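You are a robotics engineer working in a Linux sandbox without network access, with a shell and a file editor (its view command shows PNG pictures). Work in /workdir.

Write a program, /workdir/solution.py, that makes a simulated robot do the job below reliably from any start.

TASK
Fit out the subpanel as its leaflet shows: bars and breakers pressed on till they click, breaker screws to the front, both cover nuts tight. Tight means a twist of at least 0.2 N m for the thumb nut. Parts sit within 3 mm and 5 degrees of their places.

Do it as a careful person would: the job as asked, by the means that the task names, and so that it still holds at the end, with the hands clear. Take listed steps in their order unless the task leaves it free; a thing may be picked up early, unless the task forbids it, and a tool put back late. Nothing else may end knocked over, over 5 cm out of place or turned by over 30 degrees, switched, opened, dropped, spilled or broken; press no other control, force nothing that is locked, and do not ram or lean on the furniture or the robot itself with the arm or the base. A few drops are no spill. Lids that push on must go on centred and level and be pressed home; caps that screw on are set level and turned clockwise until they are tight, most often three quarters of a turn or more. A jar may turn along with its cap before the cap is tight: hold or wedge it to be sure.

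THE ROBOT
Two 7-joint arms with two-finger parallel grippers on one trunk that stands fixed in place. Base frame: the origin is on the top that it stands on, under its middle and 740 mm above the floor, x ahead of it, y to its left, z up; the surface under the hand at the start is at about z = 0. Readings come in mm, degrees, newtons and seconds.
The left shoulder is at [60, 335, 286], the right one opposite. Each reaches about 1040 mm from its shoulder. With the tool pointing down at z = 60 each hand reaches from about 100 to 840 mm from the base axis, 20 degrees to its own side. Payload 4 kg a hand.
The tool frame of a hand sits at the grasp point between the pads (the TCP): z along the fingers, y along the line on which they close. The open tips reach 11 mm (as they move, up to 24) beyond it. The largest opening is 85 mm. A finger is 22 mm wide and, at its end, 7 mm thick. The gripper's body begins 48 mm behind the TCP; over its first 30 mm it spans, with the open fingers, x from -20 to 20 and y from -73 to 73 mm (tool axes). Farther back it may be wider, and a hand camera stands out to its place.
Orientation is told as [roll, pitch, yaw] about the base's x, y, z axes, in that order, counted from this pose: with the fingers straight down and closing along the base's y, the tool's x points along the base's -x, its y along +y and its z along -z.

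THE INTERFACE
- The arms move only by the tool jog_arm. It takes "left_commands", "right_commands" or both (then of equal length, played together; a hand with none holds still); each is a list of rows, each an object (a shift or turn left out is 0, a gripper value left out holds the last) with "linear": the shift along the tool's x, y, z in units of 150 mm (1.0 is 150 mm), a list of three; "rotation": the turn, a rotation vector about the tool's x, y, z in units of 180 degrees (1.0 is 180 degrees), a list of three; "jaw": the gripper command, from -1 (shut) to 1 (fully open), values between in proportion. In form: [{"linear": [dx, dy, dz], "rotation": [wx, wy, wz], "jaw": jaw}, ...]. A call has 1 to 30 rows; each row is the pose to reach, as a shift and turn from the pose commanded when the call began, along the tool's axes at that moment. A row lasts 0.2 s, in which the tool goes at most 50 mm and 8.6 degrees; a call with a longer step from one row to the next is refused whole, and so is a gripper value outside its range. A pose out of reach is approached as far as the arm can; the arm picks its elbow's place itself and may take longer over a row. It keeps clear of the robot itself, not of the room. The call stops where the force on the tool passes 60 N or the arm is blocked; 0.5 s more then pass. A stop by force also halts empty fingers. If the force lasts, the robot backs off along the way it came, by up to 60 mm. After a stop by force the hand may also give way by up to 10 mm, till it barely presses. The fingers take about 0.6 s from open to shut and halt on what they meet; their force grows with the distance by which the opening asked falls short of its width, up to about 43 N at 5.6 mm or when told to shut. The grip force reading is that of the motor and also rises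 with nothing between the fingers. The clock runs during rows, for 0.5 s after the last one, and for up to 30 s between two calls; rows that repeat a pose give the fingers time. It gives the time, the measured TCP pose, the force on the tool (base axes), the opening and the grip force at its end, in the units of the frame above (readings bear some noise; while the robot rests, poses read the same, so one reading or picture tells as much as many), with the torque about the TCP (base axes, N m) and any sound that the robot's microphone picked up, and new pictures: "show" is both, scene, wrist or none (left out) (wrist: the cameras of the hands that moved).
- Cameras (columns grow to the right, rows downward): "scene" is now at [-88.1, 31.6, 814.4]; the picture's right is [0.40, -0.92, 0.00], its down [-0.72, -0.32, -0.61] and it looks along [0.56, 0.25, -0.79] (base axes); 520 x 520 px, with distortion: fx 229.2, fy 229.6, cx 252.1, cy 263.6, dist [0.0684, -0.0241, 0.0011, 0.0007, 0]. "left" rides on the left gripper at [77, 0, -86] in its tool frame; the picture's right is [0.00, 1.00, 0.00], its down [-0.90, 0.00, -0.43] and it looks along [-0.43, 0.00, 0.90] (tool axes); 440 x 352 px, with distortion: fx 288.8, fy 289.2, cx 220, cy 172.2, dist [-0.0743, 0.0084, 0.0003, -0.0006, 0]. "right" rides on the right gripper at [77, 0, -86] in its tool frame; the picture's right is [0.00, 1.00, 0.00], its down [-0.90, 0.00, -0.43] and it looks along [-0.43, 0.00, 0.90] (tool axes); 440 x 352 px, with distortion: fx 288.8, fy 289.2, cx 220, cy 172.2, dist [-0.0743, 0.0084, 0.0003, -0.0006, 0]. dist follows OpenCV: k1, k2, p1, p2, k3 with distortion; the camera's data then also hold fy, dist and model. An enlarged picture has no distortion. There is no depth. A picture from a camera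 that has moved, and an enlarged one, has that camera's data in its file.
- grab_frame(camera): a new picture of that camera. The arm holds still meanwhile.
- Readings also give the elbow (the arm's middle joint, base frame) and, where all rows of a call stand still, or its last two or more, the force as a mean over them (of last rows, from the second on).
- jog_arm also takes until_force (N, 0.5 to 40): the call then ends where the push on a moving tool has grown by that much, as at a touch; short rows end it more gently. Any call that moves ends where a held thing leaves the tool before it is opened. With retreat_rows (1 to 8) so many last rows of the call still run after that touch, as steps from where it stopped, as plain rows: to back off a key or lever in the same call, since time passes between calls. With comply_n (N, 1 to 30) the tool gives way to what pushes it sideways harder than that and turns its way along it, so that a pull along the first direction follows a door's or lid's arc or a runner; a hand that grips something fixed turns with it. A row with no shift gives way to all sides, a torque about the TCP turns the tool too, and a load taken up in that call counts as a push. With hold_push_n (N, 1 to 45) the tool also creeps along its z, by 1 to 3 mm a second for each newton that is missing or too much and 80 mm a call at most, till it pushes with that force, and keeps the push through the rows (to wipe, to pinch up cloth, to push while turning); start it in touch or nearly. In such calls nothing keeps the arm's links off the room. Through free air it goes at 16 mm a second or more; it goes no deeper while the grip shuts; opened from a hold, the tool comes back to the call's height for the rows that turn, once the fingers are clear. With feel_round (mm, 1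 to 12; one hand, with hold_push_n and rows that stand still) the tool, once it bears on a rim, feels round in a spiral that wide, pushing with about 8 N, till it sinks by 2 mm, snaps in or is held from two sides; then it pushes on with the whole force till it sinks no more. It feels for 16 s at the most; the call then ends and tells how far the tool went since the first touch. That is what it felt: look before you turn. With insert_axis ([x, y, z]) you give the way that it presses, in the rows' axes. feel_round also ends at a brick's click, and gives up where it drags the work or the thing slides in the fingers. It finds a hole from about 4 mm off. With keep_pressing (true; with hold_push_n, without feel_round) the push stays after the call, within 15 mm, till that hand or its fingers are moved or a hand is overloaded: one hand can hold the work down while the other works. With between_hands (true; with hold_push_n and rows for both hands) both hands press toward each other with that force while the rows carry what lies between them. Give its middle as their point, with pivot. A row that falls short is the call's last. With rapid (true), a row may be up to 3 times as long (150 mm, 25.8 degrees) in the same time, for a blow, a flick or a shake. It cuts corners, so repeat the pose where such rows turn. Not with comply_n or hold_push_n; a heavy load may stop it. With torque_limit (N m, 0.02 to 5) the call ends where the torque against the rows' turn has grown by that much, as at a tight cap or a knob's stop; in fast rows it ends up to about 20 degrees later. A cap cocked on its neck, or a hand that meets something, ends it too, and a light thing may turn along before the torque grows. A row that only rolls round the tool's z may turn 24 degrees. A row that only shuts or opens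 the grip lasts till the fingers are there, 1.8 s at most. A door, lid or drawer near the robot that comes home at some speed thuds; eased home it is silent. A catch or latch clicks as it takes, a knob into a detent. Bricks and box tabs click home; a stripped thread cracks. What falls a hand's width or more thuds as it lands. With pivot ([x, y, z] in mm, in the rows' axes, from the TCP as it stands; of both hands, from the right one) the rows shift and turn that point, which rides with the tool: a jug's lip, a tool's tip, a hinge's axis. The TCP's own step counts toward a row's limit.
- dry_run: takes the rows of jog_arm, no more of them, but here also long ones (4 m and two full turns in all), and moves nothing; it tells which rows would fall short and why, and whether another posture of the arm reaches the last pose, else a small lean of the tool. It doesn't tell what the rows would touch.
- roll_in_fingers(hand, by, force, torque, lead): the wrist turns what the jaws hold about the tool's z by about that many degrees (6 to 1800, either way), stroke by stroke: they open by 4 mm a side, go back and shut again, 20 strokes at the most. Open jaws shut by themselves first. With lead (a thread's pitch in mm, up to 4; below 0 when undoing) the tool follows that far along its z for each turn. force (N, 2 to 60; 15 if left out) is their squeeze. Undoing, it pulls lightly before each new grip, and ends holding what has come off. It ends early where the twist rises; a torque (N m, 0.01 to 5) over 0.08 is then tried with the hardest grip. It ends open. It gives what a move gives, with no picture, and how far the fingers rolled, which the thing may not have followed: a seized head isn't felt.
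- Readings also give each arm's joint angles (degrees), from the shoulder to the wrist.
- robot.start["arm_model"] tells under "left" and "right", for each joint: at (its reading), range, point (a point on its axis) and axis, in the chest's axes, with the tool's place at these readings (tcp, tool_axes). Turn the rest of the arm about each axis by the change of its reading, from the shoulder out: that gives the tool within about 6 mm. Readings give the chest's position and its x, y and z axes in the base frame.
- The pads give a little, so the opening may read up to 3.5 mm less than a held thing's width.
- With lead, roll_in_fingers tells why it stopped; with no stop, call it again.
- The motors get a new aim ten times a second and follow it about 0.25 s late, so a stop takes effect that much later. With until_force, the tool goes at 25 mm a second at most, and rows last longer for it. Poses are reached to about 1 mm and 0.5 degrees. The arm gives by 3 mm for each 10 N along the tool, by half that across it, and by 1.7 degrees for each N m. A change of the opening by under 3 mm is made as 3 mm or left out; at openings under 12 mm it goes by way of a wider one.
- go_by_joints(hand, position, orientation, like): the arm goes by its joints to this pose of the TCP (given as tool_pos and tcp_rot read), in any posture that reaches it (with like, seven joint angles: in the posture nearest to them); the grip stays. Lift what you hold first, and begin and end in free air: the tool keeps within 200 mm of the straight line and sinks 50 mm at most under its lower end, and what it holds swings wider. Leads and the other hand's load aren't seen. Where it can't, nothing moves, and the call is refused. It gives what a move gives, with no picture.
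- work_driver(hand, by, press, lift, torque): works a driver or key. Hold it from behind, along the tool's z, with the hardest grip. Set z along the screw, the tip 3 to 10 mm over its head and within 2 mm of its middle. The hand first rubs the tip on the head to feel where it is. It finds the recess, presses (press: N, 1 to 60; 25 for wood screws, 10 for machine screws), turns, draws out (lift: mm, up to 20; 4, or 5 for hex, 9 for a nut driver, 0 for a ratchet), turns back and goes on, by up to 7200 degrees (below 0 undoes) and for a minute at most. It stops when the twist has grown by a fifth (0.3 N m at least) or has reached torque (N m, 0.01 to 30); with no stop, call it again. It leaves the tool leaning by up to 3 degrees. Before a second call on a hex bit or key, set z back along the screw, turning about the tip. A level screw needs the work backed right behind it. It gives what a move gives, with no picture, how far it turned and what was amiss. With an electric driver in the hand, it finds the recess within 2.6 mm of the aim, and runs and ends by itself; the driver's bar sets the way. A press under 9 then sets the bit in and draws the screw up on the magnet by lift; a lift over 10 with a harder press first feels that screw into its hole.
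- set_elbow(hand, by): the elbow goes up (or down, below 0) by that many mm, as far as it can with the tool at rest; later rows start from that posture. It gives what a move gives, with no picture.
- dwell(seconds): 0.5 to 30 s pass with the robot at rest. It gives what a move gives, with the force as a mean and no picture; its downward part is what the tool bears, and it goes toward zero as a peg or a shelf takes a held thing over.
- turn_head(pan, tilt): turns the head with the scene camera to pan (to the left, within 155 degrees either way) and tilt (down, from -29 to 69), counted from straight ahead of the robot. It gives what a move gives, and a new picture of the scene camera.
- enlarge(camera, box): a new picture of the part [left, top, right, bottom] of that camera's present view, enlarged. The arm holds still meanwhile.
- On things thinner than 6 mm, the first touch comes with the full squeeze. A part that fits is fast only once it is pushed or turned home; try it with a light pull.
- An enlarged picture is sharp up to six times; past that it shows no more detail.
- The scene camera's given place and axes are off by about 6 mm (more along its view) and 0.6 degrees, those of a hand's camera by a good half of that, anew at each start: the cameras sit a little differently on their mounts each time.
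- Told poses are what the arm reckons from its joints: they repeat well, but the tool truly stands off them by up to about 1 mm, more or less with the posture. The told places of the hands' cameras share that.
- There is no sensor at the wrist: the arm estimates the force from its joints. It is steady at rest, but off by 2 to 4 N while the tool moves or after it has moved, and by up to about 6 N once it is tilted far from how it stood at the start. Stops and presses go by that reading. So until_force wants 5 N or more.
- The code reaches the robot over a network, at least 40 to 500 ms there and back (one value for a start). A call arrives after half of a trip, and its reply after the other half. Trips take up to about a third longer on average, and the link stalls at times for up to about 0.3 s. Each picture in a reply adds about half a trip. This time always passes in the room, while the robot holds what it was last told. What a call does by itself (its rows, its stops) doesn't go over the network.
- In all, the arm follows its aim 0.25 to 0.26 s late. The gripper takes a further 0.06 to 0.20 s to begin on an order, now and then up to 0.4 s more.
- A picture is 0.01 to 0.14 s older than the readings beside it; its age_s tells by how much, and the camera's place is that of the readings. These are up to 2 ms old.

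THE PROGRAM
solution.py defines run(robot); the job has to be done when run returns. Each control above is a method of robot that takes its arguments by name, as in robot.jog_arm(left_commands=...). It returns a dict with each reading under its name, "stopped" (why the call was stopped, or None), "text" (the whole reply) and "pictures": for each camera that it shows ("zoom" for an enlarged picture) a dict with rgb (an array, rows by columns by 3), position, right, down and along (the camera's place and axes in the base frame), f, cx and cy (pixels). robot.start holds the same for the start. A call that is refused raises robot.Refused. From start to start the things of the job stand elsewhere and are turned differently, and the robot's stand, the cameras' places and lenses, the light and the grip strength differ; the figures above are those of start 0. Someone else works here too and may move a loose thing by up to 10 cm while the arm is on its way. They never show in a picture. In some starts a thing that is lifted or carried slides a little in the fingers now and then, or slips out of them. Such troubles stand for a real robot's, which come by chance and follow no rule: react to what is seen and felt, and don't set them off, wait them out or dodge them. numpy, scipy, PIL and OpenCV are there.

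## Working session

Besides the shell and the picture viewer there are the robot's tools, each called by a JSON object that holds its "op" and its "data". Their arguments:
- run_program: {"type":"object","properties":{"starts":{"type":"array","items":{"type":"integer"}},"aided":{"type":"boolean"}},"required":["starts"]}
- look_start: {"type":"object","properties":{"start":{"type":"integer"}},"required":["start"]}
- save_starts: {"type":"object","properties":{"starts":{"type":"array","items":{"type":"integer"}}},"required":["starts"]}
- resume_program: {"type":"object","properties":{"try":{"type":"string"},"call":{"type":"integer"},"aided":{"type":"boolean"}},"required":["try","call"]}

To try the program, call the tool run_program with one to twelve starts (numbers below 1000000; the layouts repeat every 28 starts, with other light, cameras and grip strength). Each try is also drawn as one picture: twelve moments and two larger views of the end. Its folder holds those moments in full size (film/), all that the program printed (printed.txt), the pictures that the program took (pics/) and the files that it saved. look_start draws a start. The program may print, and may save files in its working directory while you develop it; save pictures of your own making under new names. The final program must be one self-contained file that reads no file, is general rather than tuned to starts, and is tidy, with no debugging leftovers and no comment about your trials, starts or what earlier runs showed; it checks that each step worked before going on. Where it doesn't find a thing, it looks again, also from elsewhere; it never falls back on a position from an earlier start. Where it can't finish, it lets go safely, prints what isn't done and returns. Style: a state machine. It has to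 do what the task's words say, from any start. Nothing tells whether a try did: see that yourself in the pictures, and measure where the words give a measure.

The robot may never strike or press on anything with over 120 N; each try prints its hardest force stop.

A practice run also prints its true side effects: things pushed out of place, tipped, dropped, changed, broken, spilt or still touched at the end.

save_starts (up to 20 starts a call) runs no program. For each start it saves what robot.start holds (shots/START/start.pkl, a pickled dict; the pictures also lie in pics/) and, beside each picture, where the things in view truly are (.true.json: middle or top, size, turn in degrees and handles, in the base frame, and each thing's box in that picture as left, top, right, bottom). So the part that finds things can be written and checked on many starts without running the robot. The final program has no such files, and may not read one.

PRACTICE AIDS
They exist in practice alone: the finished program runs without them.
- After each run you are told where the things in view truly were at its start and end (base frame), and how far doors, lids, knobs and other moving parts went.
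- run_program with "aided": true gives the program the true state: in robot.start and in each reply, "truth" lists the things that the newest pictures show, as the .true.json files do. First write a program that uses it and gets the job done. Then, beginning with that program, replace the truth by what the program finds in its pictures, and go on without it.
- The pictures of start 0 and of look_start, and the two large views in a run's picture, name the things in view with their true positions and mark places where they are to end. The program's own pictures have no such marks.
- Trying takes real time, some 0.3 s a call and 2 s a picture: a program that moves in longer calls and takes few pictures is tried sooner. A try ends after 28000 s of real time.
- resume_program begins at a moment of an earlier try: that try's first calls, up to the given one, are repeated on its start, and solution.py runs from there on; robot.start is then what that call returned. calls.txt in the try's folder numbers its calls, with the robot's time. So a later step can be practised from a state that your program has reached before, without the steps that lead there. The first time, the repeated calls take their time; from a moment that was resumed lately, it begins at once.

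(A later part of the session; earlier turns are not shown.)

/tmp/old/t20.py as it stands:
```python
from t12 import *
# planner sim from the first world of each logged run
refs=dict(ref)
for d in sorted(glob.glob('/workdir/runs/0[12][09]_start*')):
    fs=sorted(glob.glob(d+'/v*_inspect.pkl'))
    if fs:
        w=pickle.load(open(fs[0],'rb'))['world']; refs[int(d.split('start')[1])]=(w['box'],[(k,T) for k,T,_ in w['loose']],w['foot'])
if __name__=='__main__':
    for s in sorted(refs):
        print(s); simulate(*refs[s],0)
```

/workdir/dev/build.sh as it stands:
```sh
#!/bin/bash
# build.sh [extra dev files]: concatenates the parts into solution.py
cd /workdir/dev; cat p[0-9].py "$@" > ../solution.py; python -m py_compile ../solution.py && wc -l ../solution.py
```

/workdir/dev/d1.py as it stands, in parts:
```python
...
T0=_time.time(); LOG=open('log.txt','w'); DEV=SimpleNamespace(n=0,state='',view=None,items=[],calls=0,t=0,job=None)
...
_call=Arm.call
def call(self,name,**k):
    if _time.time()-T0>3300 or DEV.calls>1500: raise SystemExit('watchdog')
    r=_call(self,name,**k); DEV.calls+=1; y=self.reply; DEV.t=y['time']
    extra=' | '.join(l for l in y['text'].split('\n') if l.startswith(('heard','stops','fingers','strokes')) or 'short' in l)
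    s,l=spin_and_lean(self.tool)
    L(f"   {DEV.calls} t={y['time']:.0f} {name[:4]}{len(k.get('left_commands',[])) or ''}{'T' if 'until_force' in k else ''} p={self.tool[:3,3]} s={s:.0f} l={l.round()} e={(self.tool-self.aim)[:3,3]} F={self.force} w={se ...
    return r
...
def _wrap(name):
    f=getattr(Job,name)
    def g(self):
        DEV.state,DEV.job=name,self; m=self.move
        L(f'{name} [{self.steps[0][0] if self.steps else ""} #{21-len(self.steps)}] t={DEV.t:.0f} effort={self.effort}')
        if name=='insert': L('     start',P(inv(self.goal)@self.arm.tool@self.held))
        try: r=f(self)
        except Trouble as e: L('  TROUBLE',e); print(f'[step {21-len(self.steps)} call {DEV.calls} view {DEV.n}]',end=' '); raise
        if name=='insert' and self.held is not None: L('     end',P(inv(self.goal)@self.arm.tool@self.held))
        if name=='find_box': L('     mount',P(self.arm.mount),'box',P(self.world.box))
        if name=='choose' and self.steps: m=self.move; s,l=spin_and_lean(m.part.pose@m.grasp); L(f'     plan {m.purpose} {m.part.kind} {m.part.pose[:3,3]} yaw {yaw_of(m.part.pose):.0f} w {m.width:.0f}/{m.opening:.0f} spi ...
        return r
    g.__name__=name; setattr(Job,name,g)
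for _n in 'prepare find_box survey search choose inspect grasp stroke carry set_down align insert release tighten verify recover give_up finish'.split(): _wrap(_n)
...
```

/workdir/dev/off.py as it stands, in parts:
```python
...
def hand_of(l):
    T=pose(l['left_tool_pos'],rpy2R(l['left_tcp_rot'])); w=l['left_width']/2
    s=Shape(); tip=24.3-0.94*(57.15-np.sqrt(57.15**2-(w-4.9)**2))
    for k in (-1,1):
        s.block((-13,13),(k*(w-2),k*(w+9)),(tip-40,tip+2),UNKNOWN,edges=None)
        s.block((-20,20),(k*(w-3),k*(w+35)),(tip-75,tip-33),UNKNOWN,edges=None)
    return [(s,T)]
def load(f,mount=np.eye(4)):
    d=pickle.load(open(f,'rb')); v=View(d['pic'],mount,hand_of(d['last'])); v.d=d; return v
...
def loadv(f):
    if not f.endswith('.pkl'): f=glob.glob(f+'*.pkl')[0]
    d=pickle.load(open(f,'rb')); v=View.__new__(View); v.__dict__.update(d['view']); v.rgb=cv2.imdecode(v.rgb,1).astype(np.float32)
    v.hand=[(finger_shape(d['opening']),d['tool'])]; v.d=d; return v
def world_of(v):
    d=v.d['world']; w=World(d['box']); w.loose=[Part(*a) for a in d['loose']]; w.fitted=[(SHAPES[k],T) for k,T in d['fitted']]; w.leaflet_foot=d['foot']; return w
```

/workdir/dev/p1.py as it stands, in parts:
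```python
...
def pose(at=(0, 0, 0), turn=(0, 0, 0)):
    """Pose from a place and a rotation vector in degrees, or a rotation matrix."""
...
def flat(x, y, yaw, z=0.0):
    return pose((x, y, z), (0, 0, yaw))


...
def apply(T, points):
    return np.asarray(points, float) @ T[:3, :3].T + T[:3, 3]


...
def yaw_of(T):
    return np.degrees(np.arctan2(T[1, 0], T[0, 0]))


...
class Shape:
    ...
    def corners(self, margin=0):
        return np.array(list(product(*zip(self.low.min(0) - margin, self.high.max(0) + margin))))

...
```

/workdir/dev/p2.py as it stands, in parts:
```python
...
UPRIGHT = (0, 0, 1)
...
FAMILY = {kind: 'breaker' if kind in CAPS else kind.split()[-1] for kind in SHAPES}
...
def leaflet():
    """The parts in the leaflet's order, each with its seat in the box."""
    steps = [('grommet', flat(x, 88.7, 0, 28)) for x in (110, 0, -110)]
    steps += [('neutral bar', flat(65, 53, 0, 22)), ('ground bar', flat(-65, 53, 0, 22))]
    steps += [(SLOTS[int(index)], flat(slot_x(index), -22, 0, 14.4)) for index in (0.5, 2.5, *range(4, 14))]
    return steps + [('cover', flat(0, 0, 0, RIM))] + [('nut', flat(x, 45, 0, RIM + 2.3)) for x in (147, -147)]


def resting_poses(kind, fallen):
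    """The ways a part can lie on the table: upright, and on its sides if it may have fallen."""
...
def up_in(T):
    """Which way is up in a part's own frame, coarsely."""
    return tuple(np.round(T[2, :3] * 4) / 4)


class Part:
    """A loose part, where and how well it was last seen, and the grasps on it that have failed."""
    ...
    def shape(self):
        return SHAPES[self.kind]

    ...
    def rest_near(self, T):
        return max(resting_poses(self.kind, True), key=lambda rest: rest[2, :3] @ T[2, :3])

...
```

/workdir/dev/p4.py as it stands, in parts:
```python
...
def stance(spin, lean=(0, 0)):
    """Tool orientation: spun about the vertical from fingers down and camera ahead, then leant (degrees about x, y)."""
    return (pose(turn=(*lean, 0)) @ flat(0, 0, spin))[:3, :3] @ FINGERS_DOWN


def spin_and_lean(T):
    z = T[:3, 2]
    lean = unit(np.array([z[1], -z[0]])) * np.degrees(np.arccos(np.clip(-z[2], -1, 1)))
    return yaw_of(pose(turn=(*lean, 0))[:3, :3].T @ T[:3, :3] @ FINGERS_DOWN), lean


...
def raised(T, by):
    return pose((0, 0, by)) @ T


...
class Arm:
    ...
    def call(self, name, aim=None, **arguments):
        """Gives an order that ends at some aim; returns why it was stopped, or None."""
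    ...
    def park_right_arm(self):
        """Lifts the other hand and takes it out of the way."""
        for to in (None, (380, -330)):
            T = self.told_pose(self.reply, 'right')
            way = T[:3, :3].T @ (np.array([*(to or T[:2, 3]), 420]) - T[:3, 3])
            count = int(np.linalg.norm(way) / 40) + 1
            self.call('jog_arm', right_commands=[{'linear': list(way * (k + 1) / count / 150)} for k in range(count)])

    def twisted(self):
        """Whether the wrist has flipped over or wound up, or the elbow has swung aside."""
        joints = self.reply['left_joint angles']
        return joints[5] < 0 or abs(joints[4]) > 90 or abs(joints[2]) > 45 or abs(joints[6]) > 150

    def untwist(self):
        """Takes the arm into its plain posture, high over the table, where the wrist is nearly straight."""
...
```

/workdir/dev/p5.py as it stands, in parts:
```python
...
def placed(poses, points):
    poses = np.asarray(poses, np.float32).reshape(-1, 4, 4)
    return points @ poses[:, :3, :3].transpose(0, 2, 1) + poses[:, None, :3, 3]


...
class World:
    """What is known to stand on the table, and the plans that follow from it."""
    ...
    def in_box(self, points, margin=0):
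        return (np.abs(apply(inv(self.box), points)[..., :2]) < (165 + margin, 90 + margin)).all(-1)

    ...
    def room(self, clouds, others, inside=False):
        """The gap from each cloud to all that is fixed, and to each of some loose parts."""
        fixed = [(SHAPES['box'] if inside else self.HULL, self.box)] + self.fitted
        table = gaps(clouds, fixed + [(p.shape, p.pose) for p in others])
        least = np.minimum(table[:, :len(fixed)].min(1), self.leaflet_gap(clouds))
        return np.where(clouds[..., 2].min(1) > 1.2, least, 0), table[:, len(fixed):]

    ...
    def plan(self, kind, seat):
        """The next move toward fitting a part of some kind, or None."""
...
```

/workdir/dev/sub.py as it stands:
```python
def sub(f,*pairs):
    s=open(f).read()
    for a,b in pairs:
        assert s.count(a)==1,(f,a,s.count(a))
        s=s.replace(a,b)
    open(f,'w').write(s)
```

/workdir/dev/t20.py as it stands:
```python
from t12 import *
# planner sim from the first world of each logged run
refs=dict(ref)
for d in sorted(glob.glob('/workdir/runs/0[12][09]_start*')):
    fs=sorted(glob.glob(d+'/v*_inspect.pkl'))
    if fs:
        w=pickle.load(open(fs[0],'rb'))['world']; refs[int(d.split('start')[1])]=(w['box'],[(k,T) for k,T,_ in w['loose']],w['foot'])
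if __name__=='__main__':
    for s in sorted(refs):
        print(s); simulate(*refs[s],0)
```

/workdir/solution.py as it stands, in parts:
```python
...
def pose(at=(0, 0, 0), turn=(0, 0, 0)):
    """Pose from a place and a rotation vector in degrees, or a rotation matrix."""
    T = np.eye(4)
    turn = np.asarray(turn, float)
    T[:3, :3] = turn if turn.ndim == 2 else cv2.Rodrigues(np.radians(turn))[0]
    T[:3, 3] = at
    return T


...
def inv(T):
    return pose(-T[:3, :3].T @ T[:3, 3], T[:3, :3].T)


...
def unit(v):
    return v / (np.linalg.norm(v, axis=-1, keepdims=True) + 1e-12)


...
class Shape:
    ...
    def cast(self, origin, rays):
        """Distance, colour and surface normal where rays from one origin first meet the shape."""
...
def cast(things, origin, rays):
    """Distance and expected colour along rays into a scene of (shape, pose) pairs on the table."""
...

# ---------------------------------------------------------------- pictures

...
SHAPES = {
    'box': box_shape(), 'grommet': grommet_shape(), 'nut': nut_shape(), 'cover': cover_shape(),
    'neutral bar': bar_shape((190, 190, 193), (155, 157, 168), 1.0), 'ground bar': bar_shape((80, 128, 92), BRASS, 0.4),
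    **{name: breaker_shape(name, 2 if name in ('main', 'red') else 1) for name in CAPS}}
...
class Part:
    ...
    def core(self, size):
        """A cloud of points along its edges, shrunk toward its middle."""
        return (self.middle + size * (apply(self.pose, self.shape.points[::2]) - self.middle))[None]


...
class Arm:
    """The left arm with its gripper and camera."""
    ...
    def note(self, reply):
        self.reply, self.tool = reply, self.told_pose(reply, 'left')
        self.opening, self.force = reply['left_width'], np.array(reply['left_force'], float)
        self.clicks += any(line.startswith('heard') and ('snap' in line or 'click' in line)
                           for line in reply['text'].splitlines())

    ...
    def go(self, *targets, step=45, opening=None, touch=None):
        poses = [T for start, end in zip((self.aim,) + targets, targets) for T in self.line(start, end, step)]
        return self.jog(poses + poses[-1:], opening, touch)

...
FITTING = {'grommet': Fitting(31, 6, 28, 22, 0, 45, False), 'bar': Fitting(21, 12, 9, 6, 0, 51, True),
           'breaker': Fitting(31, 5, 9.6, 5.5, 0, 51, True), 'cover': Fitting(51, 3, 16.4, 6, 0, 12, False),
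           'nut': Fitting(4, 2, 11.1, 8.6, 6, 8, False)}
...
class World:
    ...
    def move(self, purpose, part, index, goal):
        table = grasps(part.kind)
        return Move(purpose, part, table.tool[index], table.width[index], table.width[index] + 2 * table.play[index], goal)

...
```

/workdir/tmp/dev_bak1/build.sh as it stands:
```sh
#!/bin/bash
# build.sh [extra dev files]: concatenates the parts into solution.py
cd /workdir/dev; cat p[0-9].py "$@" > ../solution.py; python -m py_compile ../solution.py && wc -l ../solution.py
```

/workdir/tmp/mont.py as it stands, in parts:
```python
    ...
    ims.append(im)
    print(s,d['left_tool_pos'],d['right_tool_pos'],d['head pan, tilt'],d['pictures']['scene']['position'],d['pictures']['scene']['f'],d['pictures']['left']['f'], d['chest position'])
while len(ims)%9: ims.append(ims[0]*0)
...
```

```bash
cd /workdir/dev && cat > t21.py <<'E'
from t20 import *
# planner sim with one fallen part per step (each tried on a copy of the world)
import copy
rng=np.random.default_rng(int(sys.argv[1])); stats=Counter()
def clone(w):
    v=World(w.box); v.leaflet_foot=w.leaflet_foot; v.fitted=list(w.fitted); v.loose=[Part(p.kind,p.pose) for p in w.loose]; return v
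def finish(w,part,steps):
    """plays on till the part is fitted"""
    log=[]
    for kind,seat in steps:
        for _ in range(9):
            m=w.plan(kind,seat)
            if m is None: return 'NOPLAN',log
            if m.purpose!='fit' or m.part is part: log.append(('*' if m.part is part else '')+m.purpose[:3]+('^' if up_in(m.goal)==UPRIGHT else '_'))
            if m.purpose=='fit':
                w.loose.remove(m.part); w.fitted.append((m.part.shape,m.goal))
                if m.part is part: return 'ok',log
                break
            m.part.pose=m.goal
        else: return 'LOOP',log
for s in map(int,sys.argv[2:]):
    box,parts,foot=refs[s]; w=World(box); w.leaflet_foot=foot; w.loose=[Part(k,T) for k,T in parts]; steps=leaflet()
    while steps:
        kind,seat=steps[0]; m=w.plan(kind,seat)
        if m.purpose!='stroke' and m.part.kind!='cover' and rng.random()<0.5:
            v=clone(w); p=v.loose[w.loose.index(m.part)]; T0=p.pose; rests=resting_poses(p.kind,True)[1:]
            for _ in range(60):
                r=rng.integers(len(rests)) if FAMILY[p.kind]!='breaker' or rng.random()<.2 else rng.integers(2)
                p.pose=flat(*(T0[:2,3]+rng.normal(0,22,2)),yaw_of(T0)+rng.normal(0,30))@rests[r]
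                f,l=v.room(placed(raised(p.pose,2),p.shape.points.astype(np.float32)),[q for q in v.loose if q is not p])
                if min(f.min(),l.min(initial=9))>1 and not v.in_box(p.middle,5): break
            else: p=None
            if p:
                T=p.pose; t=time.time(); res,log=finish(v,p,steps); stats[FAMILY[p.kind],res]+=1
                if res!='ok' or len(log)>4: print(s,21-len(steps),p.kind,r,apply(T,p.shape.corners().mean(0)).round(),'z-axis',T[:3,2].round(1),res,' '.join(log),f'{time.time()-t:.0f}s',flush=True)
        if m.purpose=='fit': w.loose.remove(m.part); w.fitted.append((m.part.shape,m.goal)); steps.pop(0)
        else: m.part.pose=m.goal
print(sorted(stats.items()))
E
(python t21.py 1 0 1 2 3 4 6 > /tmp/a.txt 2>&1 &  python t21.py 2 7 8 9 11 13 18 19 > /tmp/b.txt 2>&1; wait); cat /tmp/a.txt /tmp/b.txt
```

```text
2 14 blue 0 [942.  95.   9.] z-axis [1.  0.3 0. ] NOPLAN set^ 0s
3 10 white 0 [919. 348.   9.] z-axis [ 0.9 -0.4  0. ] ok set^ set^ *set_ *set^ *fit^ 2s
3 12 white 0 [949. 135.   9.] z-axis [ 0.6 -0.8  0. ] NOPLAN  0s
3 15 blue 0 [962. 287.   9.] z-axis [ 0.6 -0.8  0. ] NOPLAN  0s
[(('bar', 'ok'), 8), (('breaker', 'NOPLAN'), 3), (('breaker', 'ok'), 39), (('grommet', 'ok'), 14), (('nut', 'ok'), 10)]
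7 9 yellow 0 [843. 139.   9.] z-axis [ 0.9 -0.3  0. ] ok set^ set^ *set_ *set^ *fit^ 4s
8 16 yellow 1 [979. 365.   9.] z-axis [-0.6  0.8  0. ] NOPLAN  0s
11 4 ground bar 0 [583. 371.   8.] z-axis [ 0.2 -1.   0. ] ok *set_ set^ str^ *str^ *fit^ 3s
13 15 blue 1 [974. 193.   9.] z-axis [-0.7  0.8  0. ] NOPLAN  0s
18 9 yellow 0 [915. 316.   9.] z-axis [ 0.9 -0.3  0. ] ok set^ set^ *set_ *set^ *fit^ 2s
18 11 blue 0 [802. 297.   9.] z-axis [ 0.7 -0.7  0. ] ok set^ set^ *set_ *set^ *fit^ 2s
19 13 yellow 0 [927. 273.   9.] z-axis [0.6 0.8 0. ] ok set^ set^ set^ *set_ *set^ *fit^ 2s
[(('bar', 'ok'), 14), (('breaker', 'NOPLAN'), 2), (('breaker', 'ok'), 54), (('grommet', 'ok'), 14), (('nut', 'ok'), 7)]
```

```bash
cd /workdir/dev && cat > x7.py <<'E'

np.set_printoptions(suppress=True,linewidth=220,precision=1)
def run(robot):
    a=Arm(robot)
    def show(t): 
        s,l=spin_and_lean(a.tool); print(t,f"t={a.reply['time']:.0f} p={a.tool[:3,3]} s={s:.0f} l={l.round()} e={(a.tool-a.aim)[:3,3]} j={np.round(a.reply['left_joint angles']).astype(int).tolist()}",a.twisted())
    def un():
        try: a.untwist(); show('untwisted')
        except Trouble as e: print(e); show('failed')
    a.park_right_arm(); un()
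    for lean,y in (((-8,-50),350),((10,-55),300),((-25,-45),380)):
        a.go(pose((560,335,200),stance(0))); show('down')
        a.go(pose((560,y,130),stance(0,lean))); show('lean')
        a.go(pose((500,300,200),stance(0))); show('back')
        un()
    for like in ([0,30,0,80,165,-25,-170],[0,30,0,80,-165,-25,170]):
        try: a.call('go_by_joints',hand='left',position=[780,335,370],orientation=list(Rotation.from_matrix(stance(8*np.sign(like[4]),(0,-45))@TOLD_AXES).as_euler('xyz',degrees=True)),like=like); a.aim=a.tool; show('flipped')
        except Trouble as e: print(e)
        a.go(pose((500,300,200),stance(0))); show('back')
        un()
E
./build.sh x7.py
```

```text
1673 ../solution.py
```

{"op": "run_program", "data": {"starts": [0]}}

```text
start 0: the program ran to its end; ended at 101 s after 30 calls; force stops 0; side effects: none; picture: runs/023_start0/film.png
truly, at the start (base frame, mm): cable grommet middle [610.0, 326.0, 14.0], turned 166.0 degrees; cable grommet middle [665.0, 412.0, 14.0], turned 178.0 degrees; cable grommet middle [610.0, 439.0, 14.0], turned -169.0 degrees; subpanel cover middle [249.0, 231.0, 12.0], turned -92.0 degrees; neutral bar middle [467.0, 355.0, 12.0], turned -176.0 degrees; ground bar middle [622.0, 373.0, 12.0], turned 175.0 degrees; main breaker middle [736.0, 127.0, 34.0], turned -177.0 degrees; red double breaker middle [835.0, 385.0, 34.0], turned -166.0 degrees; yellow breaker middle [912.0, 273.0, 34.0], turned 155.0 degrees; yellow breaker middle [727.0, 325.0, 34.0], turned -178.0 degrees; white breaker middle [978.0, 160.0, 34.0], turned 176.0 degrees; blue breaker middle [799.0, 250.0, 34.0], turned -174.0 degrees; white breaker middle [907.0, 392.0, 34.0], turned -171.0 degrees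; yellow breaker middle [824.0, 123.0, 34.0], turned 163.0 degrees; blue breaker middle [979.0, 265.0, 34.0], turned 152.0 degrees; blue breaker middle [923.0, 104.0, 34.0], turned 149.0 degrees
truly, at the end (base frame, mm): cable grommet middle [610.0, 326.0, 14.0], turned 166.0 degrees; cable grommet middle [665.0, 412.0, 14.0], turned 178.0 degrees; cable grommet middle [610.0, 439.0, 14.0], turned -169.0 degrees; subpanel cover middle [249.0, 231.0, 12.0], turned -92.0 degrees; neutral bar middle [467.0, 355.0, 12.0], turned -176.0 degrees; ground bar middle [622.0, 373.0, 12.0], turned 175.0 degrees; main breaker middle [736.0, 127.0, 34.0], turned -177.0 degrees; red double breaker middle [835.0, 385.0, 34.0], turned -166.0 degrees; yellow breaker middle [912.0, 273.0, 34.0], turned 155.0 degrees; yellow breaker middle [727.0, 325.0, 34.0], turned -178.0 degrees; white breaker middle [978.0, 160.0, 34.0], turned 176.0 degrees; blue breaker middle [799.0, 250.0, 34.0], turned -174.0 degrees; white breaker middle [907.0, 392.0, 34.0], turned -171.0 degrees; yellow breaker middle [824.0, 123.0, 34.0], turned 163.0 degrees; blue breaker middle [979.0, 265.0, 34.0], turned 152.0 degrees; blue breaker middle [923.0, 104.0, 34.0], turned 149.0 degrees
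untwisted t=17 p=[779.9 335.1 370.2] s=-0 l=[ -0. -45.] e=[0. 0. 0.] j=[-1, 28, -1, 75, 0, 32, 1] False
down t=19 p=[559.5 334.  200.2] s=-0 l=[-0. -0.] e=[-0.5 -1.   0.2] j=[-1, 31, 0, 85, 0, 64, 1] False
lean t=22 p=[559.6 348.9 130.2] s=0 l=[ -8. -50.] e=[-0.4 -1.1  0.2] j=[-39, 40, -37, 139, -2, -39, 21] True
back t=25 p=[499.6 299.3 200.6] s=0 l=[0. 0.] e=[-0.4 -0.7  0.6] j=[11, 24, 10, 97, -4, 60, 0] False
untwisted t=29 p=[780.  335.  369.9] s=0 l=[  0. -45.] e=[0. 0. 0.] j=[-1, 28, 0, 75, -1, 32, 1] False
down t=31 p=[560.  334.9 200.1] s=-0 l=[-0. -0.] e=[ 0.  -0.1  0.1] j=[0, 31, 0, 85, 0, 64, 1] False
lean t=34 p=[559.4 299.9 130.5] s=0 l=[ 10. -55.] e=[-0.6 -0.1  0.5] j=[47, 44, 42, 143, -3, -48, -24] True
back t=37 p=[499.7 300.3 200.7] s=-0 l=[-0. -0.] e=[-0.3  0.3  0.7] j=[6, 24, 4, 97, -2, 59, -2] False
untwisted t=41 p=[780.3 335.3 370.1] s=-0 l=[ -0. -45.] e=[0. 0. 0.] j=[0, 28, 1, 75, -2, 32, 2] False
down t=43 p=[559.5 334.  199.6] s=0 l=[0. 0.] e=[-0.5 -1.  -0.4] j=[0, 31, 0, 85, 0, 64, 0] False
lean t=46 p=[559.3 378.6 130.2] s=0 l=[-25. -45.] e=[-0.7 -1.4  0.2] j=[-71, 58, -63, 127, -17, -11, 54] True
back t=48 p=[500.  298.6 200.7] s=0 l=[ 0. -0.] e=[ 0.  -1.4  0.7] j=[0, 24, -5, 97, 2, 59, -6] False
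untwisted t=52 p=[780.2 334.6 369.8] s=-0 l=[ -0. -45.] e=[0. 0. 0.] j=[-1, 28, 0, 75, -1, 32, 2] False
flipped t=63 p=[780.3 335.4 370.1] s=8 l=[  0. -45.] e=[0. 0. 0.] j=[12, 28, 21, 76, 158, -34, -172] True
back t=66 p=[498.5 300.8 201. ] s=-0 l=[-0. -0.] e=[-1.5  0.8  1. ] j=[43, 33, 61, 98, 148, -67, -153] True
untwisted t=78 p=[779.7 334.9 369.6] s=-0 l=[  0. -45.] e=[0. 0. 0.] j=[-2, 28, -2, 75, 1, 32, 0] False
flipped t=88 p=[779.8 335.4 370.4] s=-8 l=[ -0. -45.] e=[0. 0. 0.] j=[-21, 32, -36, 74, -145, -36, 164] True
back t=90 p=[499.7 299.4 199.9] s=-0 l=[ 0. -0.] e=[-0.3 -0.6 -0.1] j=[-30, 34, -54, 96, -150, -66, 148] True
untwisted t=101 p=[780.2 335.1 370.4] s=0 l=[  0. -45.] e=[0. 0. 0.] j=[0, 28, 0, 75, -1, 32, 1] False
```

```bash
cd /workdir/dev && ./build.sh d1.py && python - <<'E'
import pyflakes.api,sys
pyflakes.api.checkPath('/workdir/solution.py')
E
```

```text
1739 ../solution.py
Traceback (most recent call last):
  File "<stdin>", line 1, in <module>
ModuleNotFoundError: No module named 'pyflakes'
```

{"op": "run_program", "data": {"starts": [0,1,8,9]}}

```text
start 0: the program crashed; ended at 8 s after 4 calls; force stops 0; side effects: none; picture: runs/024_start0/film.png
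truly, at the start (base frame, mm): cable grommet middle [610.0, 326.0, 14.0], turned 166.0 degrees; cable grommet middle [665.0, 412.0, 14.0], turned 178.0 degrees; cable grommet middle [610.0, 439.0, 14.0], turned -169.0 degrees; subpanel cover middle [249.0, 231.0, 12.0], turned -92.0 degrees; neutral bar middle [467.0, 355.0, 12.0], turned -176.0 degrees; ground bar middle [622.0, 373.0, 12.0], turned 175.0 degrees; main breaker middle [736.0, 127.0, 34.0], turned -177.0 degrees; red double breaker middle [835.0, 385.0, 34.0], turned -166.0 degrees; yellow breaker middle [912.0, 273.0, 34.0], turned 155.0 degrees; yellow breaker middle [727.0, 325.0, 34.0], turned -178.0 degrees; white breaker middle [978.0, 160.0, 34.0], turned 176.0 degrees; blue breaker middle [799.0, 250.0, 34.0], turned -174.0 degrees; white breaker middle [907.0, 392.0, 34.0], turned -171.0 degrees; yellow breaker middle [824.0, 123.0, 34.0], turned 163.0 degrees; blue breaker middle [979.0, 265.0, 34.0], turned 152.0 degrees; blue breaker middle [923.0, 104.0, 34.0], turned 149.0 degrees
truly, at the end (base frame, mm): cable grommet middle [610.0, 326.0, 14.0], turned 166.0 degrees; cable grommet middle [665.0, 412.0, 14.0], turned 178.0 degrees; cable grommet middle [610.0, 439.0, 14.0], turned -169.0 degrees; subpanel cover middle [249.0, 231.0, 12.0], turned -92.0 degrees; neutral bar middle [467.0, 355.0, 12.0], turned -176.0 degrees; ground bar middle [622.0, 373.0, 12.0], turned 175.0 degrees; main breaker middle [736.0, 127.0, 34.0], turned -177.0 degrees; red double breaker middle [835.0, 385.0, 34.0], turned -166.0 degrees; yellow breaker middle [912.0, 273.0, 34.0], turned 155.0 degrees; yellow breaker middle [727.0, 325.0, 34.0], turned -178.0 degrees; white breaker middle [978.0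, 160.0, 34.0], turned 176.0 degrees; blue breaker middle [799.0, 250.0, 34.0], turned -174.0 degrees; white breaker middle [907.0, 392.0, 34.0], turned -171.0 degrees; yellow breaker middle [824.0, 123.0, 34.0], turned 163.0 degrees; blue breaker middle [979.0, 265.0, 34.0], turned 152.0 degrees; blue breaker middle [923.0, 104.0, 34.0], turned 149.0 degrees
robot time 8 real 4 cpu 0 views 0 calls 4
Traceback (most recent call last):
  File "solution.py", line 1738, in run
    try: Job(robot).run()
         ~~~~~~~~~~~~~~^^
  File "solution.py", line 1303, in run
    state = state()
  File "solution.py", line 1728, in g
    try: r=f(self)
           ~^^^^^^
  File "solution.py", line 1386, in prepare
    self.arm.untwist()
    ~~~~~~~~~~~~~~~~^^
  File "solution.py", line 820, in untwist
    self.go(raised(self.aim, max(260 - self.aim[2, 3], 0)), plain)
    ~~~~~~~^^^^^^^^^^^^^^^^^^^^^^^^^^^^^^^^^^^^^^^^^^^^^^^^^^^^^^^
  File "solution.py", line 758, in go
    return self.jog(poses + poses[-1:], opening, touch)
           ~~~~~~~~^^^^^^^^^^^^^^^^^^^^^^^^^^^^^^^^^^^^
  File "solution.py", line 739, in jog
    stopped = self.call('jog_arm', T, left_commands=rows, **({'until_force': touch} if touch else {}))
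TypeError: call() takes 2 positional arguments but 3 were given

start 1: the program crashed; ended at 8 s after 4 calls; force stops 0; side effects: none; picture: runs/024_start1/film.png
truly, at the start (base frame, mm): cable grommet middle [704.0, 420.0, 14.0], turned -152.0 degrees; cable grommet middle [710.0, 363.0, 14.0], turned 177.0 degrees; cable grommet middle [530.0, 434.0, 14.0], turned -166.0 degrees; subpanel cover middle [237.0, 252.0, 12.0], turned -80.0 degrees; neutral bar middle [432.0, 329.0, 12.0], turned 178.0 degrees; ground bar middle [607.0, 341.0, 12.0], turned -175.0 degrees; main breaker middle [779.0, 113.0, 34.0], turned -172.0 degrees; red double breaker middle [848.0, 375.0, 34.0], turned 171.0 degrees; yellow breaker middle [914.0, 279.0, 34.0], turned -167.0 degrees; yellow breaker middle [766.0, 374.0, 34.0], turned -164.0 degrees; white breaker middle [963.0, 111.0, 34.0], turned -151.0 degrees; blue breaker middle [772.0, 255.0, 34.0], turned -157.0 degrees; white breaker middle [901.0, 377.0, 34.0], turned -177.0 degrees; yellow breaker middle [853.0, 154.0, 34.0], turned -172.0 degrees; blue breaker middle [975.0, 271.0, 34.0], turned 152.0 degrees; blue breaker middle [894.0, 136.0, 34.0], turned 179.0 degrees
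truly, at the end (base frame, mm): cable grommet middle [704.0, 420.0, 14.0], turned -152.0 degrees; cable grommet middle [710.0, 363.0, 14.0], turned 177.0 degrees; cable grommet middle [530.0, 434.0, 14.0], turned -166.0 degrees; subpanel cover middle [237.0, 252.0, 12.0], turned -80.0 degrees; neutral bar middle [432.0, 329.0, 12.0], turned 178.0 degrees; ground bar middle [607.0, 341.0, 12.0], turned -175.0 degrees; main breaker middle [779.0, 113.0, 34.0], turned -172.0 degrees; red double breaker middle [848.0, 375.0, 34.0], turned 171.0 degrees; yellow breaker middle [914.0, 279.0, 34.0], turned -167.0 degrees; yellow breaker middle [766.0, 374.0, 34.0], turned -164.0 degrees; white breaker middle [963.0, 111.0, 34.0], turned -151.0 degrees; blue breaker middle [772.0, 255.0, 34.0], turned -157.0 degrees; white breaker middle [901.0, 377.0, 34.0], turned -177.0 degrees; yellow breaker middle [853.0, 154.0, 34.0], turned -172.0 degrees; blue breaker middle [975.0, 271.0, 34.0], turned 152.0 degrees; blue breaker middle [894.0, 136.0, 34.0], turned 179.0 degrees
robot time 8 real 4 cpu 0 views 0 calls 4
Traceback (most recent call last):
  File "solution.py", line 1738, in run
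    try: Job(robot).run()
         ~~~~~~~~~~~~~~^^
  File "solution.py", line 1303, in run
    state = state()
  File "solution.py", line 1728, in g
    try: r=f(self)
           ~^^^^^^
  File "solution.py", line 1386, in prepare
    self.arm.untwist()
    ~~~~~~~~~~~~~~~~^^
  File "solution.py", line 820, in untwist
    self.go(raised(self.aim, max(260 - self.aim[2, 3], 0)), plain)
    ~~~~~~~^^^^^^^^^^^^^^^^^^^^^^^^^^^^^^^^^^^^^^^^^^^^^^^^^^^^^^^
  File "solution.py", line 758, in go
    return self.jog(poses + poses[-1:], opening, touch)
           ~~~~~~~~^^^^^^^^^^^^^^^^^^^^^^^^^^^^^^^^^^^^
  File "solution.py", line 739, in jog
    stopped = self.call('jog_arm', T, left_commands=rows, **({'until_force': touch} if touch else {}))
TypeError: call() takes 2 positional arguments but 3 were given

start 8: the program crashed; ended at 8 s after 4 calls; force stops 0; side effects: none; picture: runs/024_start8/film.png
truly, at the start (base frame, mm): cable grommet middle [699.0, 352.0, 14.0], turned -144.0 degrees; cable grommet middle [656.0, 406.0, 14.0], turned -158.0 degrees; cable grommet middle [532.0, 435.0, 14.0], turned -169.0 degrees; subpanel cover middle [269.0, 269.0, 12.0], turned -94.0 degrees; neutral bar middle [467.0, 330.0, 12.0], turned 177.0 degrees; ground bar middle [596.0, 325.0, 12.0], turned 167.0 degrees; main breaker middle [793.0, 152.0, 34.0], turned -171.0 degrees; red double breaker middle [857.0, 381.0, 34.0], turned 171.0 degrees; yellow breaker middle [910.0, 269.0, 34.0], turned -177.0 degrees; yellow breaker middle [799.0, 356.0, 34.0], turned -180.0 degrees; white breaker middle [1007.0, 253.0, 34.0], turned 173.0 degrees; blue breaker middle [751.0, 263.0, 34.0], turned -175.0 degrees; white breaker middle [931.0, 400.0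, 34.0], turned -178.0 degrees; yellow breaker middle [865.0, 152.0, 34.0], turned 165.0 degrees; blue breaker middle [958.0, 275.0, 34.0], turned -174.0 degrees; blue breaker middle [920.0, 164.0, 34.0], turned 175.0 degrees
truly, at the end (base frame, mm): cable grommet middle [699.0, 352.0, 14.0], turned -144.0 degrees; cable grommet middle [656.0, 406.0, 14.0], turned -158.0 degrees; cable grommet middle [532.0, 435.0, 14.0], turned -169.0 degrees; subpanel cover middle [269.0, 269.0, 12.0], turned -94.0 degrees; neutral bar middle [467.0, 330.0, 12.0], turned 177.0 degrees; ground bar middle [596.0, 325.0, 12.0], turned 167.0 degrees; main breaker middle [793.0, 152.0, 34.0], turned -171.0 degrees; red double breaker middle [857.0, 381.0, 34.0], turned 171.0 degrees; yellow breaker middle [910.0, 269.0, 34.0], turned -177.0 degrees; yellow breaker middle [799.0, 356.0, 34.0], turned -180.0 degrees; white breaker middle [1007.0, 253.0, 34.0], turned 173.0 degrees; blue breaker middle [751.0, 263.0, 34.0], turned -175.0 degrees; white breaker middle [931.0, 400.0, 34.0], turned -178.0 degrees; yellow breaker middle [865.0, 152.0, 34.0], turned 165.0 degrees; blue breaker middle [958.0, 275.0, 34.0], turned -174.0 degrees; blue breaker middle [920.0, 164.0, 34.0], turned 175.0 degrees
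robot time 8 real 4 cpu 0 views 0 calls 4
Traceback (most recent call last):
  File "solution.py", line 1738, in run
    try: Job(robot).run()
         ~~~~~~~~~~~~~~^^
  File "solution.py", line 1303, in run
    state = state()
  File "solution.py", line 1728, in g
    try: r=f(self)
           ~^^^^^^
  File "solution.py", line 1386, in prepare
    self.arm.untwist()
    ~~~~~~~~~~~~~~~~^^
  File "solution.py", line 820, in untwist
    self.go(raised(self.aim, max(260 - self.aim[2, 3], 0)), plain)
    ~~~~~~~^^^^^^^^^^^^^^^^^^^^^^^^^^^^^^^^^^^^^^^^^^^^^^^^^^^^^^^
  File "solution.py", line 758, in go
    return self.jog(poses + poses[-1:], opening, touch)
           ~~~~~~~~^^^^^^^^^^^^^^^^^^^^^^^^^^^^^^^^^^^^
  File "solution.py", line 739, in jog
    stopped = self.call('jog_arm', T, left_commands=rows, **({'until_force': touch} if touch else {}))
TypeError: call() takes 2 positional arguments but 3 were given

start 9: the program crashed; ended at 8 s after 4 calls; force stops 0; side effects: none; picture: runs/024_start9/film.png
truly, at the start (base frame, mm): cable grommet middle [699.0, 400.0, 14.0], turned -161.0 degrees; cable grommet middle [700.0, 361.0, 14.0], turned 174.0 degrees; cable grommet middle [617.0, 431.0, 14.0], turned -153.0 degrees; subpanel cover middle [268.0, 271.0, 12.0], turned -96.0 degrees; neutral bar middle [460.0, 327.0, 12.0], turned 177.0 degrees; ground bar middle [605.0, 340.0, 12.0], turned -171.0 degrees; main breaker middle [782.0, 160.0, 34.0], turned 174.0 degrees; red double breaker middle [842.0, 362.0, 34.0], turned 166.0 degrees; yellow breaker middle [908.0, 246.0, 34.0], turned 169.0 degrees; yellow breaker middle [753.0, 373.0, 34.0], turned -161.0 degrees; white breaker middle [1019.0, 201.0, 34.0], turned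 -162.0 degrees; blue breaker middle [761.0, 278.0, 34.0], turned -148.0 degrees; white breaker middle [901.0, 362.0, 34.0], turned -178.0 degrees; yellow breaker middle [859.0, 167.0, 34.0], turned -176.0 degrees; blue breaker middle [958.0, 263.0, 34.0], turned -175.0 degrees; blue breaker middle [925.0, 150.0, 34.0], turned 179.0 degrees
truly, at the end (base frame, mm): cable grommet middle [699.0, 400.0, 14.0], turned -161.0 degrees; cable grommet middle [700.0, 361.0, 14.0], turned 174.0 degrees; cable grommet middle [617.0, 431.0, 14.0], turned -153.0 degrees; subpanel cover middle [268.0, 271.0, 12.0], turned -96.0 degrees; neutral bar middle [460.0, 327.0, 12.0], turned 177.0 degrees; ground bar middle [605.0, 340.0, 12.0], turned -171.0 degrees; main breaker middle [782.0, 160.0, 34.0], turned 174.0 degrees; red double breaker middle [842.0, 362.0, 34.0], turned 166.0 degrees; yellow breaker middle [908.0, 246.0, 34.0], turned 169.0 degrees; yellow breaker middle [753.0, 373.0, 34.0], turned -161.0 degrees; white breaker middle [1019.0, 201.0, 34.0], turned -162.0 degrees; blue breaker middle [761.0, 278.0, 34.0], turned -148.0 degrees; white breaker middle [901.0, 362.0, 34.0], turned -178.0 degrees; yellow breaker middle [859.0, 167.0, 34.0], turned -176.0 degrees; blue breaker middle [958.0, 263.0, 34.0], turned -175.0 degrees; blue breaker middle [925.0, 150.0, 34.0], turned 179.0 degrees
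robot time 8 real 4 cpu 0 views 0 calls 4
Traceback (most recent call last):
  File "solution.py", line 1738, in run
    try: Job(robot).run()
         ~~~~~~~~~~~~~~^^
  File "solution.py", line 1303, in run
    state = state()
  File "solution.py", line 1728, in g
    try: r=f(self)
           ~^^^^^^
  File "solution.py", line 1386, in prepare
    self.arm.untwist()
    ~~~~~~~~~~~~~~~~^^
  File "solution.py", line 820, in untwist
    self.go(raised(self.aim, max(260 - self.aim[2, 3], 0)), plain)
    ~~~~~~~^^^^^^^^^^^^^^^^^^^^^^^^^^^^^^^^^^^^^^^^^^^^^^^^^^^^^^^
  File "solution.py", line 758, in go
    return self.jog(poses + poses[-1:], opening, touch)
           ~~~~~~~~^^^^^^^^^^^^^^^^^^^^^^^^^^^^^^^^^^^^
  File "solution.py", line 739, in jog
    stopped = self.call('jog_arm', T, left_commands=rows, **({'until_force': touch} if touch else {}))
TypeError: call() takes 2 positional arguments but 3 were given
```

```bash
cd /workdir/dev && python - <<'E'
from sub import sub
sub('d1.py',("def call(self,name,**k):","def call(self,name,aim=None,**k):"),("r=_call(self,name,**k)","r=_call(self,name,aim,**k)"))
E
cat > mock.py <<'E'
"""Crash test: runs solution.py against a crude fake robot. usage: mock.py layout seed [p_drop] [p_jam]"""
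import sys,os,pickle,glob,runpy,numpy as np
from scipy.spatial.transform import Rotation
os.makedirs('/tmp/mock%s'%sys.argv[2],exist_ok=True); os.chdir('/tmp/mock%s'%sys.argv[2])
G={'__name__':'sol'}; exec(compile(open('/workdir/solution.py').read(),'solution.py','exec'),G)
for k in 'pose flat inv apply cast SHAPES Part raised resting_poses yaw_of FITTING FAMILY stance unit tip_of'.split(): globals()[k]=G[k]
rng=np.random.default_rng(int(sys.argv[2])); PD,PJ=[float(x) for x in (sys.argv[3:]+['0','0'])[:2]]
w=pickle.load(open(sorted(glob.glob(f'/workdir/runs/020_start{sys.argv[1]}/v*_inspect.pkl'))[0],'rb'))['world']
JOB=[]; _i=G['Job'].__init__
def init(self,r): JOB.append(self); _i(self,r)
G['Job'].__init__=init
AX=np.diag([-1.,1,-1]); CAM=pose((77,0,-86),np.array([[0,1,0],[-.9026,0,-.4305],[-.4305,0,.9026]]).T)
class R:
    class Refused(Exception): pass
    def __init__(s):
        s.aim=s.tool=pose((450,430,340),AX); s.w=85.; s.F=0; s.t=0; s.held=None; s.parts=[Part(k,T) for k,T,_ in w['loose']]; s.jam=False; s.clicked=False
    def reply(s,stopped=None,text='',pics=None):
        s.t+=2
        return {'left_tool_pos':list(s.tool[:3,3]),'left_tcp_rot':list(Rotation.from_matrix(s.tool[:3,:3]@AX).as_euler('xyz',degrees=True)),'left_width':s.w,'left_force':[0,0,s.F],
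          'right_tool_pos':[370,-30,350],'right_tcp_rot':[0,0,0],'left_joint angles':[0,30,0,80,0,-5 if rng.random()<.02 else 70,0],'left_gripper_force':0,'time':s.t,'stopped':stopped,'text':text,'pictures':pics}
    def dwell(s,seconds): return s.reply()
    def pic(s,f,cx,cy):
        C=s.tool@CAM; u,v=np.meshgrid(np.arange(440)+.5,np.arange(352)+.5); rays=unit(np.dstack([(u-cx)/f,(v-cy)/f,u*0+1]).reshape(-1,3)@C[:3,:3].T)
        _,c=cast([(SHAPES['box'],w['box'])]+[(p.shape,p.pose) for p in s.parts],C[:3,3],rays)
        rgb=G['cv2'].GaussianBlur(c.reshape(352,440,3),(0,0),.7)+rng.normal(0,1.5,(352,440,3))
        return dict(rgb=rgb.clip(0,255).astype(np.uint8),f=f,fy=f,cx=cx,cy=cy,position=C[:3,3],right=C[:3,0],down=C[:3,1],along=C[:3,2])
    def grab_frame(s,camera): return s.reply(pics={'left':s.pic(289,220,176)|{'dist':[0,0,0,0,0]}})
    def enlarge(s,camera,box):
        k=440/(box[2]-box[0]); return s.reply(pics={'zoom':s.pic(289*k,(220-box[0])*k,(176-box[1])*k)})
    def go_by_joints(s,hand,position,orientation,like):
        s.aim=s.tool=pose(position,Rotation.from_euler('xyz',orientation,degrees=True).as_matrix()@AX); s.follow(); return s.reply()
    def follow(s):
        if s.held: s.held[0].pose=s.tool@s.held[1]
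    def roll_in_fingers(s,**k):
        if rng.random()<.5: return s.reply()
        if rng.random()<PJ: return s.reply('the jaws are shut, and hold nothing')
        s.last.pose=JOB[0].goal; return s.reply('the twist at the wrist rose to the torque asked for')
    def jog_arm(s,left_commands=None,right_commands=None,until_force=None,feel_round=None,**k):
        j=JOB[0]; base=s.aim; text=''
        if feel_round:
            s.jam=rng.random()<.5; s.aim=s.tool; s.F=0; return s.reply('it sank')
        for r in left_commands or []:
            prev=s.aim; s.aim=base@pose(np.multiply(r['linear'],150),np.multiply(r['rotation'],180)); d=inv(prev)@s.aim
            if np.linalg.norm(d[:3,3])>50.01 or np.linalg.norm(G['turn_of'](d))>(24 if np.abs(G['turn_of'](d)[:2]).max()<.01 else 8.6): print('ROW TOO LONG',d[:3,3],G['turn_of'](d)); s.aim=base; raise s.Refused('row too long')
            pen=0
            if s.held:
                p,h=s.held; T=s.aim@h; pen=-min(apply(T,p.shape.points)[:,2].min(),T[2,3] if T[2,2]>.99 else 99)
                if j.goal is not None and np.linalg.norm((T-j.goal)[:2,3])<25 and j.move.purpose=='fit':
                    f=FITTING[FAMILY[p.kind]]; pen=j.goal[2,3]+(f.entry if s.jam else f.rest+(f.clicks and not s.clicked))-T[2,3]
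                    if f.clicks and pen>14 and not s.clicked and not s.jam: s.clicked=True; text='heard: snap'
                if s.drop and T[2,3]>s.drop:
                    rests=resting_poses(p.kind,True); s.held=None; s.w=0; s.tool=s.aim
                    for _ in range(30):
                        p.pose=flat(*(s.T0[:2,3]+rng.normal(0,10,2)),yaw_of(s.T0)+rng.normal(0,15))@rests[rng.integers(len(rests))]
                        if G['gaps'](p.core(1.05),[(j.world.HULL,w['box'])]+[(q.shape,q.pose) for q in s.parts if q is not p]).min()>0: break
                    else: p.pose=s.T0
                    print('  mock drop',p.kind,p.pose[2,:3].round(1)); return s.reply('the held thing left the tool')
            elif j.move and j.move.purpose=='stroke' and s.w==0 and np.linalg.norm((s.aim-j.move.part.pose@j.move.grasp)[:2,3])<6:
                pen=(j.move.part.pose@j.move.grasp)[2,3]-s.aim[2,3]
                if pen>0 and np.linalg.norm(d[:2,3])>1 and not until_force: min(s.parts,key=lambda p:np.linalg.norm(p.middle-j.move.part.middle)).pose=j.move.goal
            pen=max(pen,0); s.tool=raised(s.aim,pen); s.F=1.5*pen; s.follow()
            if 'jaw' in r:
                o=(r['jaw']+1)/2*85
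                if s.held and o>s.w+1:
                    p=s.last=s.held[0]; s.held=None
                    if j.move.purpose!='fit' or not j.world.in_box(p.middle): rest=p.rest_near(p.pose); Q=p.pose@inv(rest); p.pose=flat(*Q[:2,3],yaw_of(Q))@rest
                if not s.held:
                    s.w=o
                    if o==0 and j.held is not None:
                        p=min(s.parts,key=lambda p:np.linalg.norm(p.middle-j.move.part.middle)); s.held=(p,inv(s.tool)@p.pose); s.w=j.move.width; s.T0=p.pose
                        s.clicked=False; s.jam=rng.random()<PJ; s.drop=p.pose[2,3]+35 if rng.random()<PD else 0
            if until_force and pen>1: s.aim=s.tool; s.F=0; return s.reply('touch, as was asked')
        return s.reply(text=text)
G['run'](R())
E
./build.sh d1.py; (timeout 560 python mock.py 1 1 > /tmp/a.txt 2>&1 & timeout 560 python mock.py 8 2 0.3 0.25 > /tmp/b.txt 2>&1; wait); tail -20 /tmp/a.txt; tail -40 /tmp/b.txt
```

```text
1739 ../solution.py
[step 1 call 61 view 15] Trouble in verify: the grommet isn't in its seat
[step 1 call 83 view 20] Trouble in verify: the grommet isn't in its seat
[step 1 call 105 view 25] Trouble in verify: the grommet isn't in its seat
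[step 1 call 127 view 30] Trouble in verify: the grommet isn't in its seat
[step 1 call 149 view 35] Trouble in verify: the grommet isn't in its seat
[step 2 call 193 view 45] Trouble in verify: the grommet isn't in its seat
[step 2 call 215 view 50] Trouble in verify: the grommet isn't in its seat
[step 2 call 237 view 55] Trouble in verify: the grommet isn't in its seat
[step 2 call 259 view 60] Trouble in verify: the grommet isn't in its seat
[step 2 call 281 view 65] Trouble in verify: the grommet isn't in its seat
[step 2 call 303 view 70] Trouble in verify: the grommet isn't in its seat
[step 2 call 325 view 75] Trouble in verify: the grommet isn't in its seat
[step 2 call 347 view 80] Trouble in verify: the grommet isn't in its seat
[step 2 call 369 view 85] Trouble in verify: the grommet isn't in its seat
Not done: grommet, grommet, neutral bar, ground bar, main, red, yellow, yellow, white, blue, white, yellow, blue, blue, yellow, blank, cover, nut, nut
robot time 740 real 290 cpu 278 views 85 calls 370
  mock drop neutral bar [0. 1. 0.]
[step 4 call 119 view 28] Trouble in carry: the held thing left the tool
  mock drop neutral bar [0. 0. 1.]
[step 4 call 139 view 32] Trouble in carry: the held thing left the tool
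  mock drop yellow [ 0. -1.  0.]
[step 8 call 288 view 57] Trouble in carry: the held thing left the tool
  mock drop yellow [-1.  0.  0.]
[step 8 call 300 view 60] Trouble in carry: the held thing left the tool
  mock drop blue [0. 0. 1.]
[step 11 call 395 view 78] Trouble in carry: the held thing left the tool
[step 16 call 546 view 109] Trouble in choose: no yellow was found that can be grasped
[step 16 call 546 view 109] Trouble in choose: no yellow was found that can be grasped
[step 16 call 546 view 109] Trouble in choose: no yellow was found that can be grasped
Not done: yellow, blank, cover, nut, nut
robot time 1094 real 308 cpu 307 views 109 calls 547
```

```bash
cd /tmp; grep -n "measure\|held\|box\| end\| start" mock1/log.txt | sed -n 5,22p | cut -c1-170; echo; grep -n "take_in\|confirm\|plan" mock2/log.txt | tail -8 | cut -c1-250; cd /workdir/dev; python - <<'E'
from off import *
v=loadv('/tmp/mock2/v109'); w=world_of(v)
for p in w.loose: print(p.kind,p.pose[:3,3],p.pose[:3,2],p.score)
E
```

```text
21:   look v004_find_box f=289 call 21
24:   look v005_find_box f=289 call 24
25:     box support 0.82 change [-0.5 -0.1 -0.8][ 0.1 -0.1 -0.4]
26:     box support 0.82 change [-0.6 -0.2 -0.5][-0.1  0.  -0.4]
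27:     box support 0.84 change [-0.5 -0.2 -0.6][-0.1 -0.  -0.4]
28:     box support 0.82 change [-0.5 -0.2 -0.7][-0.1  0.  -0.4]
29:     mount [ 0.4 -0.2 -0.6][-0.1 -0.1  0. ] box [549.5 214.8  -0. ][ 0.   0.  -0.4]
65:     measure grommet score 0.98 sight 1.00 moved [ 0.1 -0.1  0.2][0.  0.  0.1]
72:     held grommet change [-0.1  0.  -0. ][-0.   0.1 -0.1] supports [1.0, 1.0, 0.42, 0.34]
77:     held grommet change [ 0.3 -0.   0.4][ 0.  -0.   0.1] supports [0.99, 0.99, 0.41, 0.47]
78:     box support 0.98 change [ 0.2 -0.1 -0.1][0. 0. 0.]
81:     start [-0.  0. 31.][-0. -0. -0.]
85:     end [-5.1  0.2  0.7][0. 0. 0.]
93:     measure grommet score 0.80 sight 0.95 moved [-2.3  0.5  2. ][ 0.6 -4.2 -0.2]
94:     measure grommet score 0.87 sight 0.95 moved [-2.2  0.7 -0.9][ 0.8 -3.  -0.3]
111:     measure grommet score 0.96 sight 0.95 moved [ 0.4 -0.7 -0.1][-1.6 -0.6  0.2]
118:     held grommet change [-0.1 -0.  -0.2][-0.2  0.1 -0.1] supports [0.94, 0.96, 0.92, 0.76]
123:     held grommet change [ 0.1 -0.   0.2][0.1 0.  0.1] supports [0.97, 0.97, 0.88, 0.71]

946:     plan set down blue [957.9 278.3  -2.2] yaw 5 w 44/58 spin 5 lean [  4.  -39.8] to [653.7  80.1]
950:     confirm blue [957.9 278.3] -> blue score 0.96 sight 1.00 moved [ 0.5  0.4 -0.1][ 0.   0.  -0.2] True 
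951:     take_in v103_inspect 0.3s fallen=True new [] gone [] missing {}
953:     plan set down blue [958.4 278.7  -2.3] yaw 5 w 44/58 spin 5 lean [  3.9 -39.8] to [653.7  80.1]
972:     plan fit blue [653.7  80.1  -0.1] yaw 44 w 44/58 spin 44 lean [-0.2  0.3] to [463.3 195.2]
977:     confirm blue [653.7  80.1] -> blue score 0.95 sight 1.00 moved [-1.5 -0.2 -1.5][-0.1 -0.1  0.1] True 
978:     take_in v106_inspect 0.3s fallen=True new [] gone [] missing {}
980:     plan fit blue [652.8  78.9  -1.5] yaw 44 w 44/58 spin 44 lean [-0.2  0.2] to [463.3 195.2]
nut [481.48 401.51  -1.96] [-0.  0.  1.] 0.9909513452072161
nut [409.74 433.57  -1.15] [-0.  0.  1.] 0.98219649407272
cover [268.27 269.79   0.21] [0. 0. 1.] 0.9628170328012983
yellow [828.99 149.36   7.08] [ 0.99  0.15 -0.  ] 0.9375496934426759
blank [848.22 285.24  -2.32] [ 0.01 -0.    1.  ] 0.7693953959877534
```

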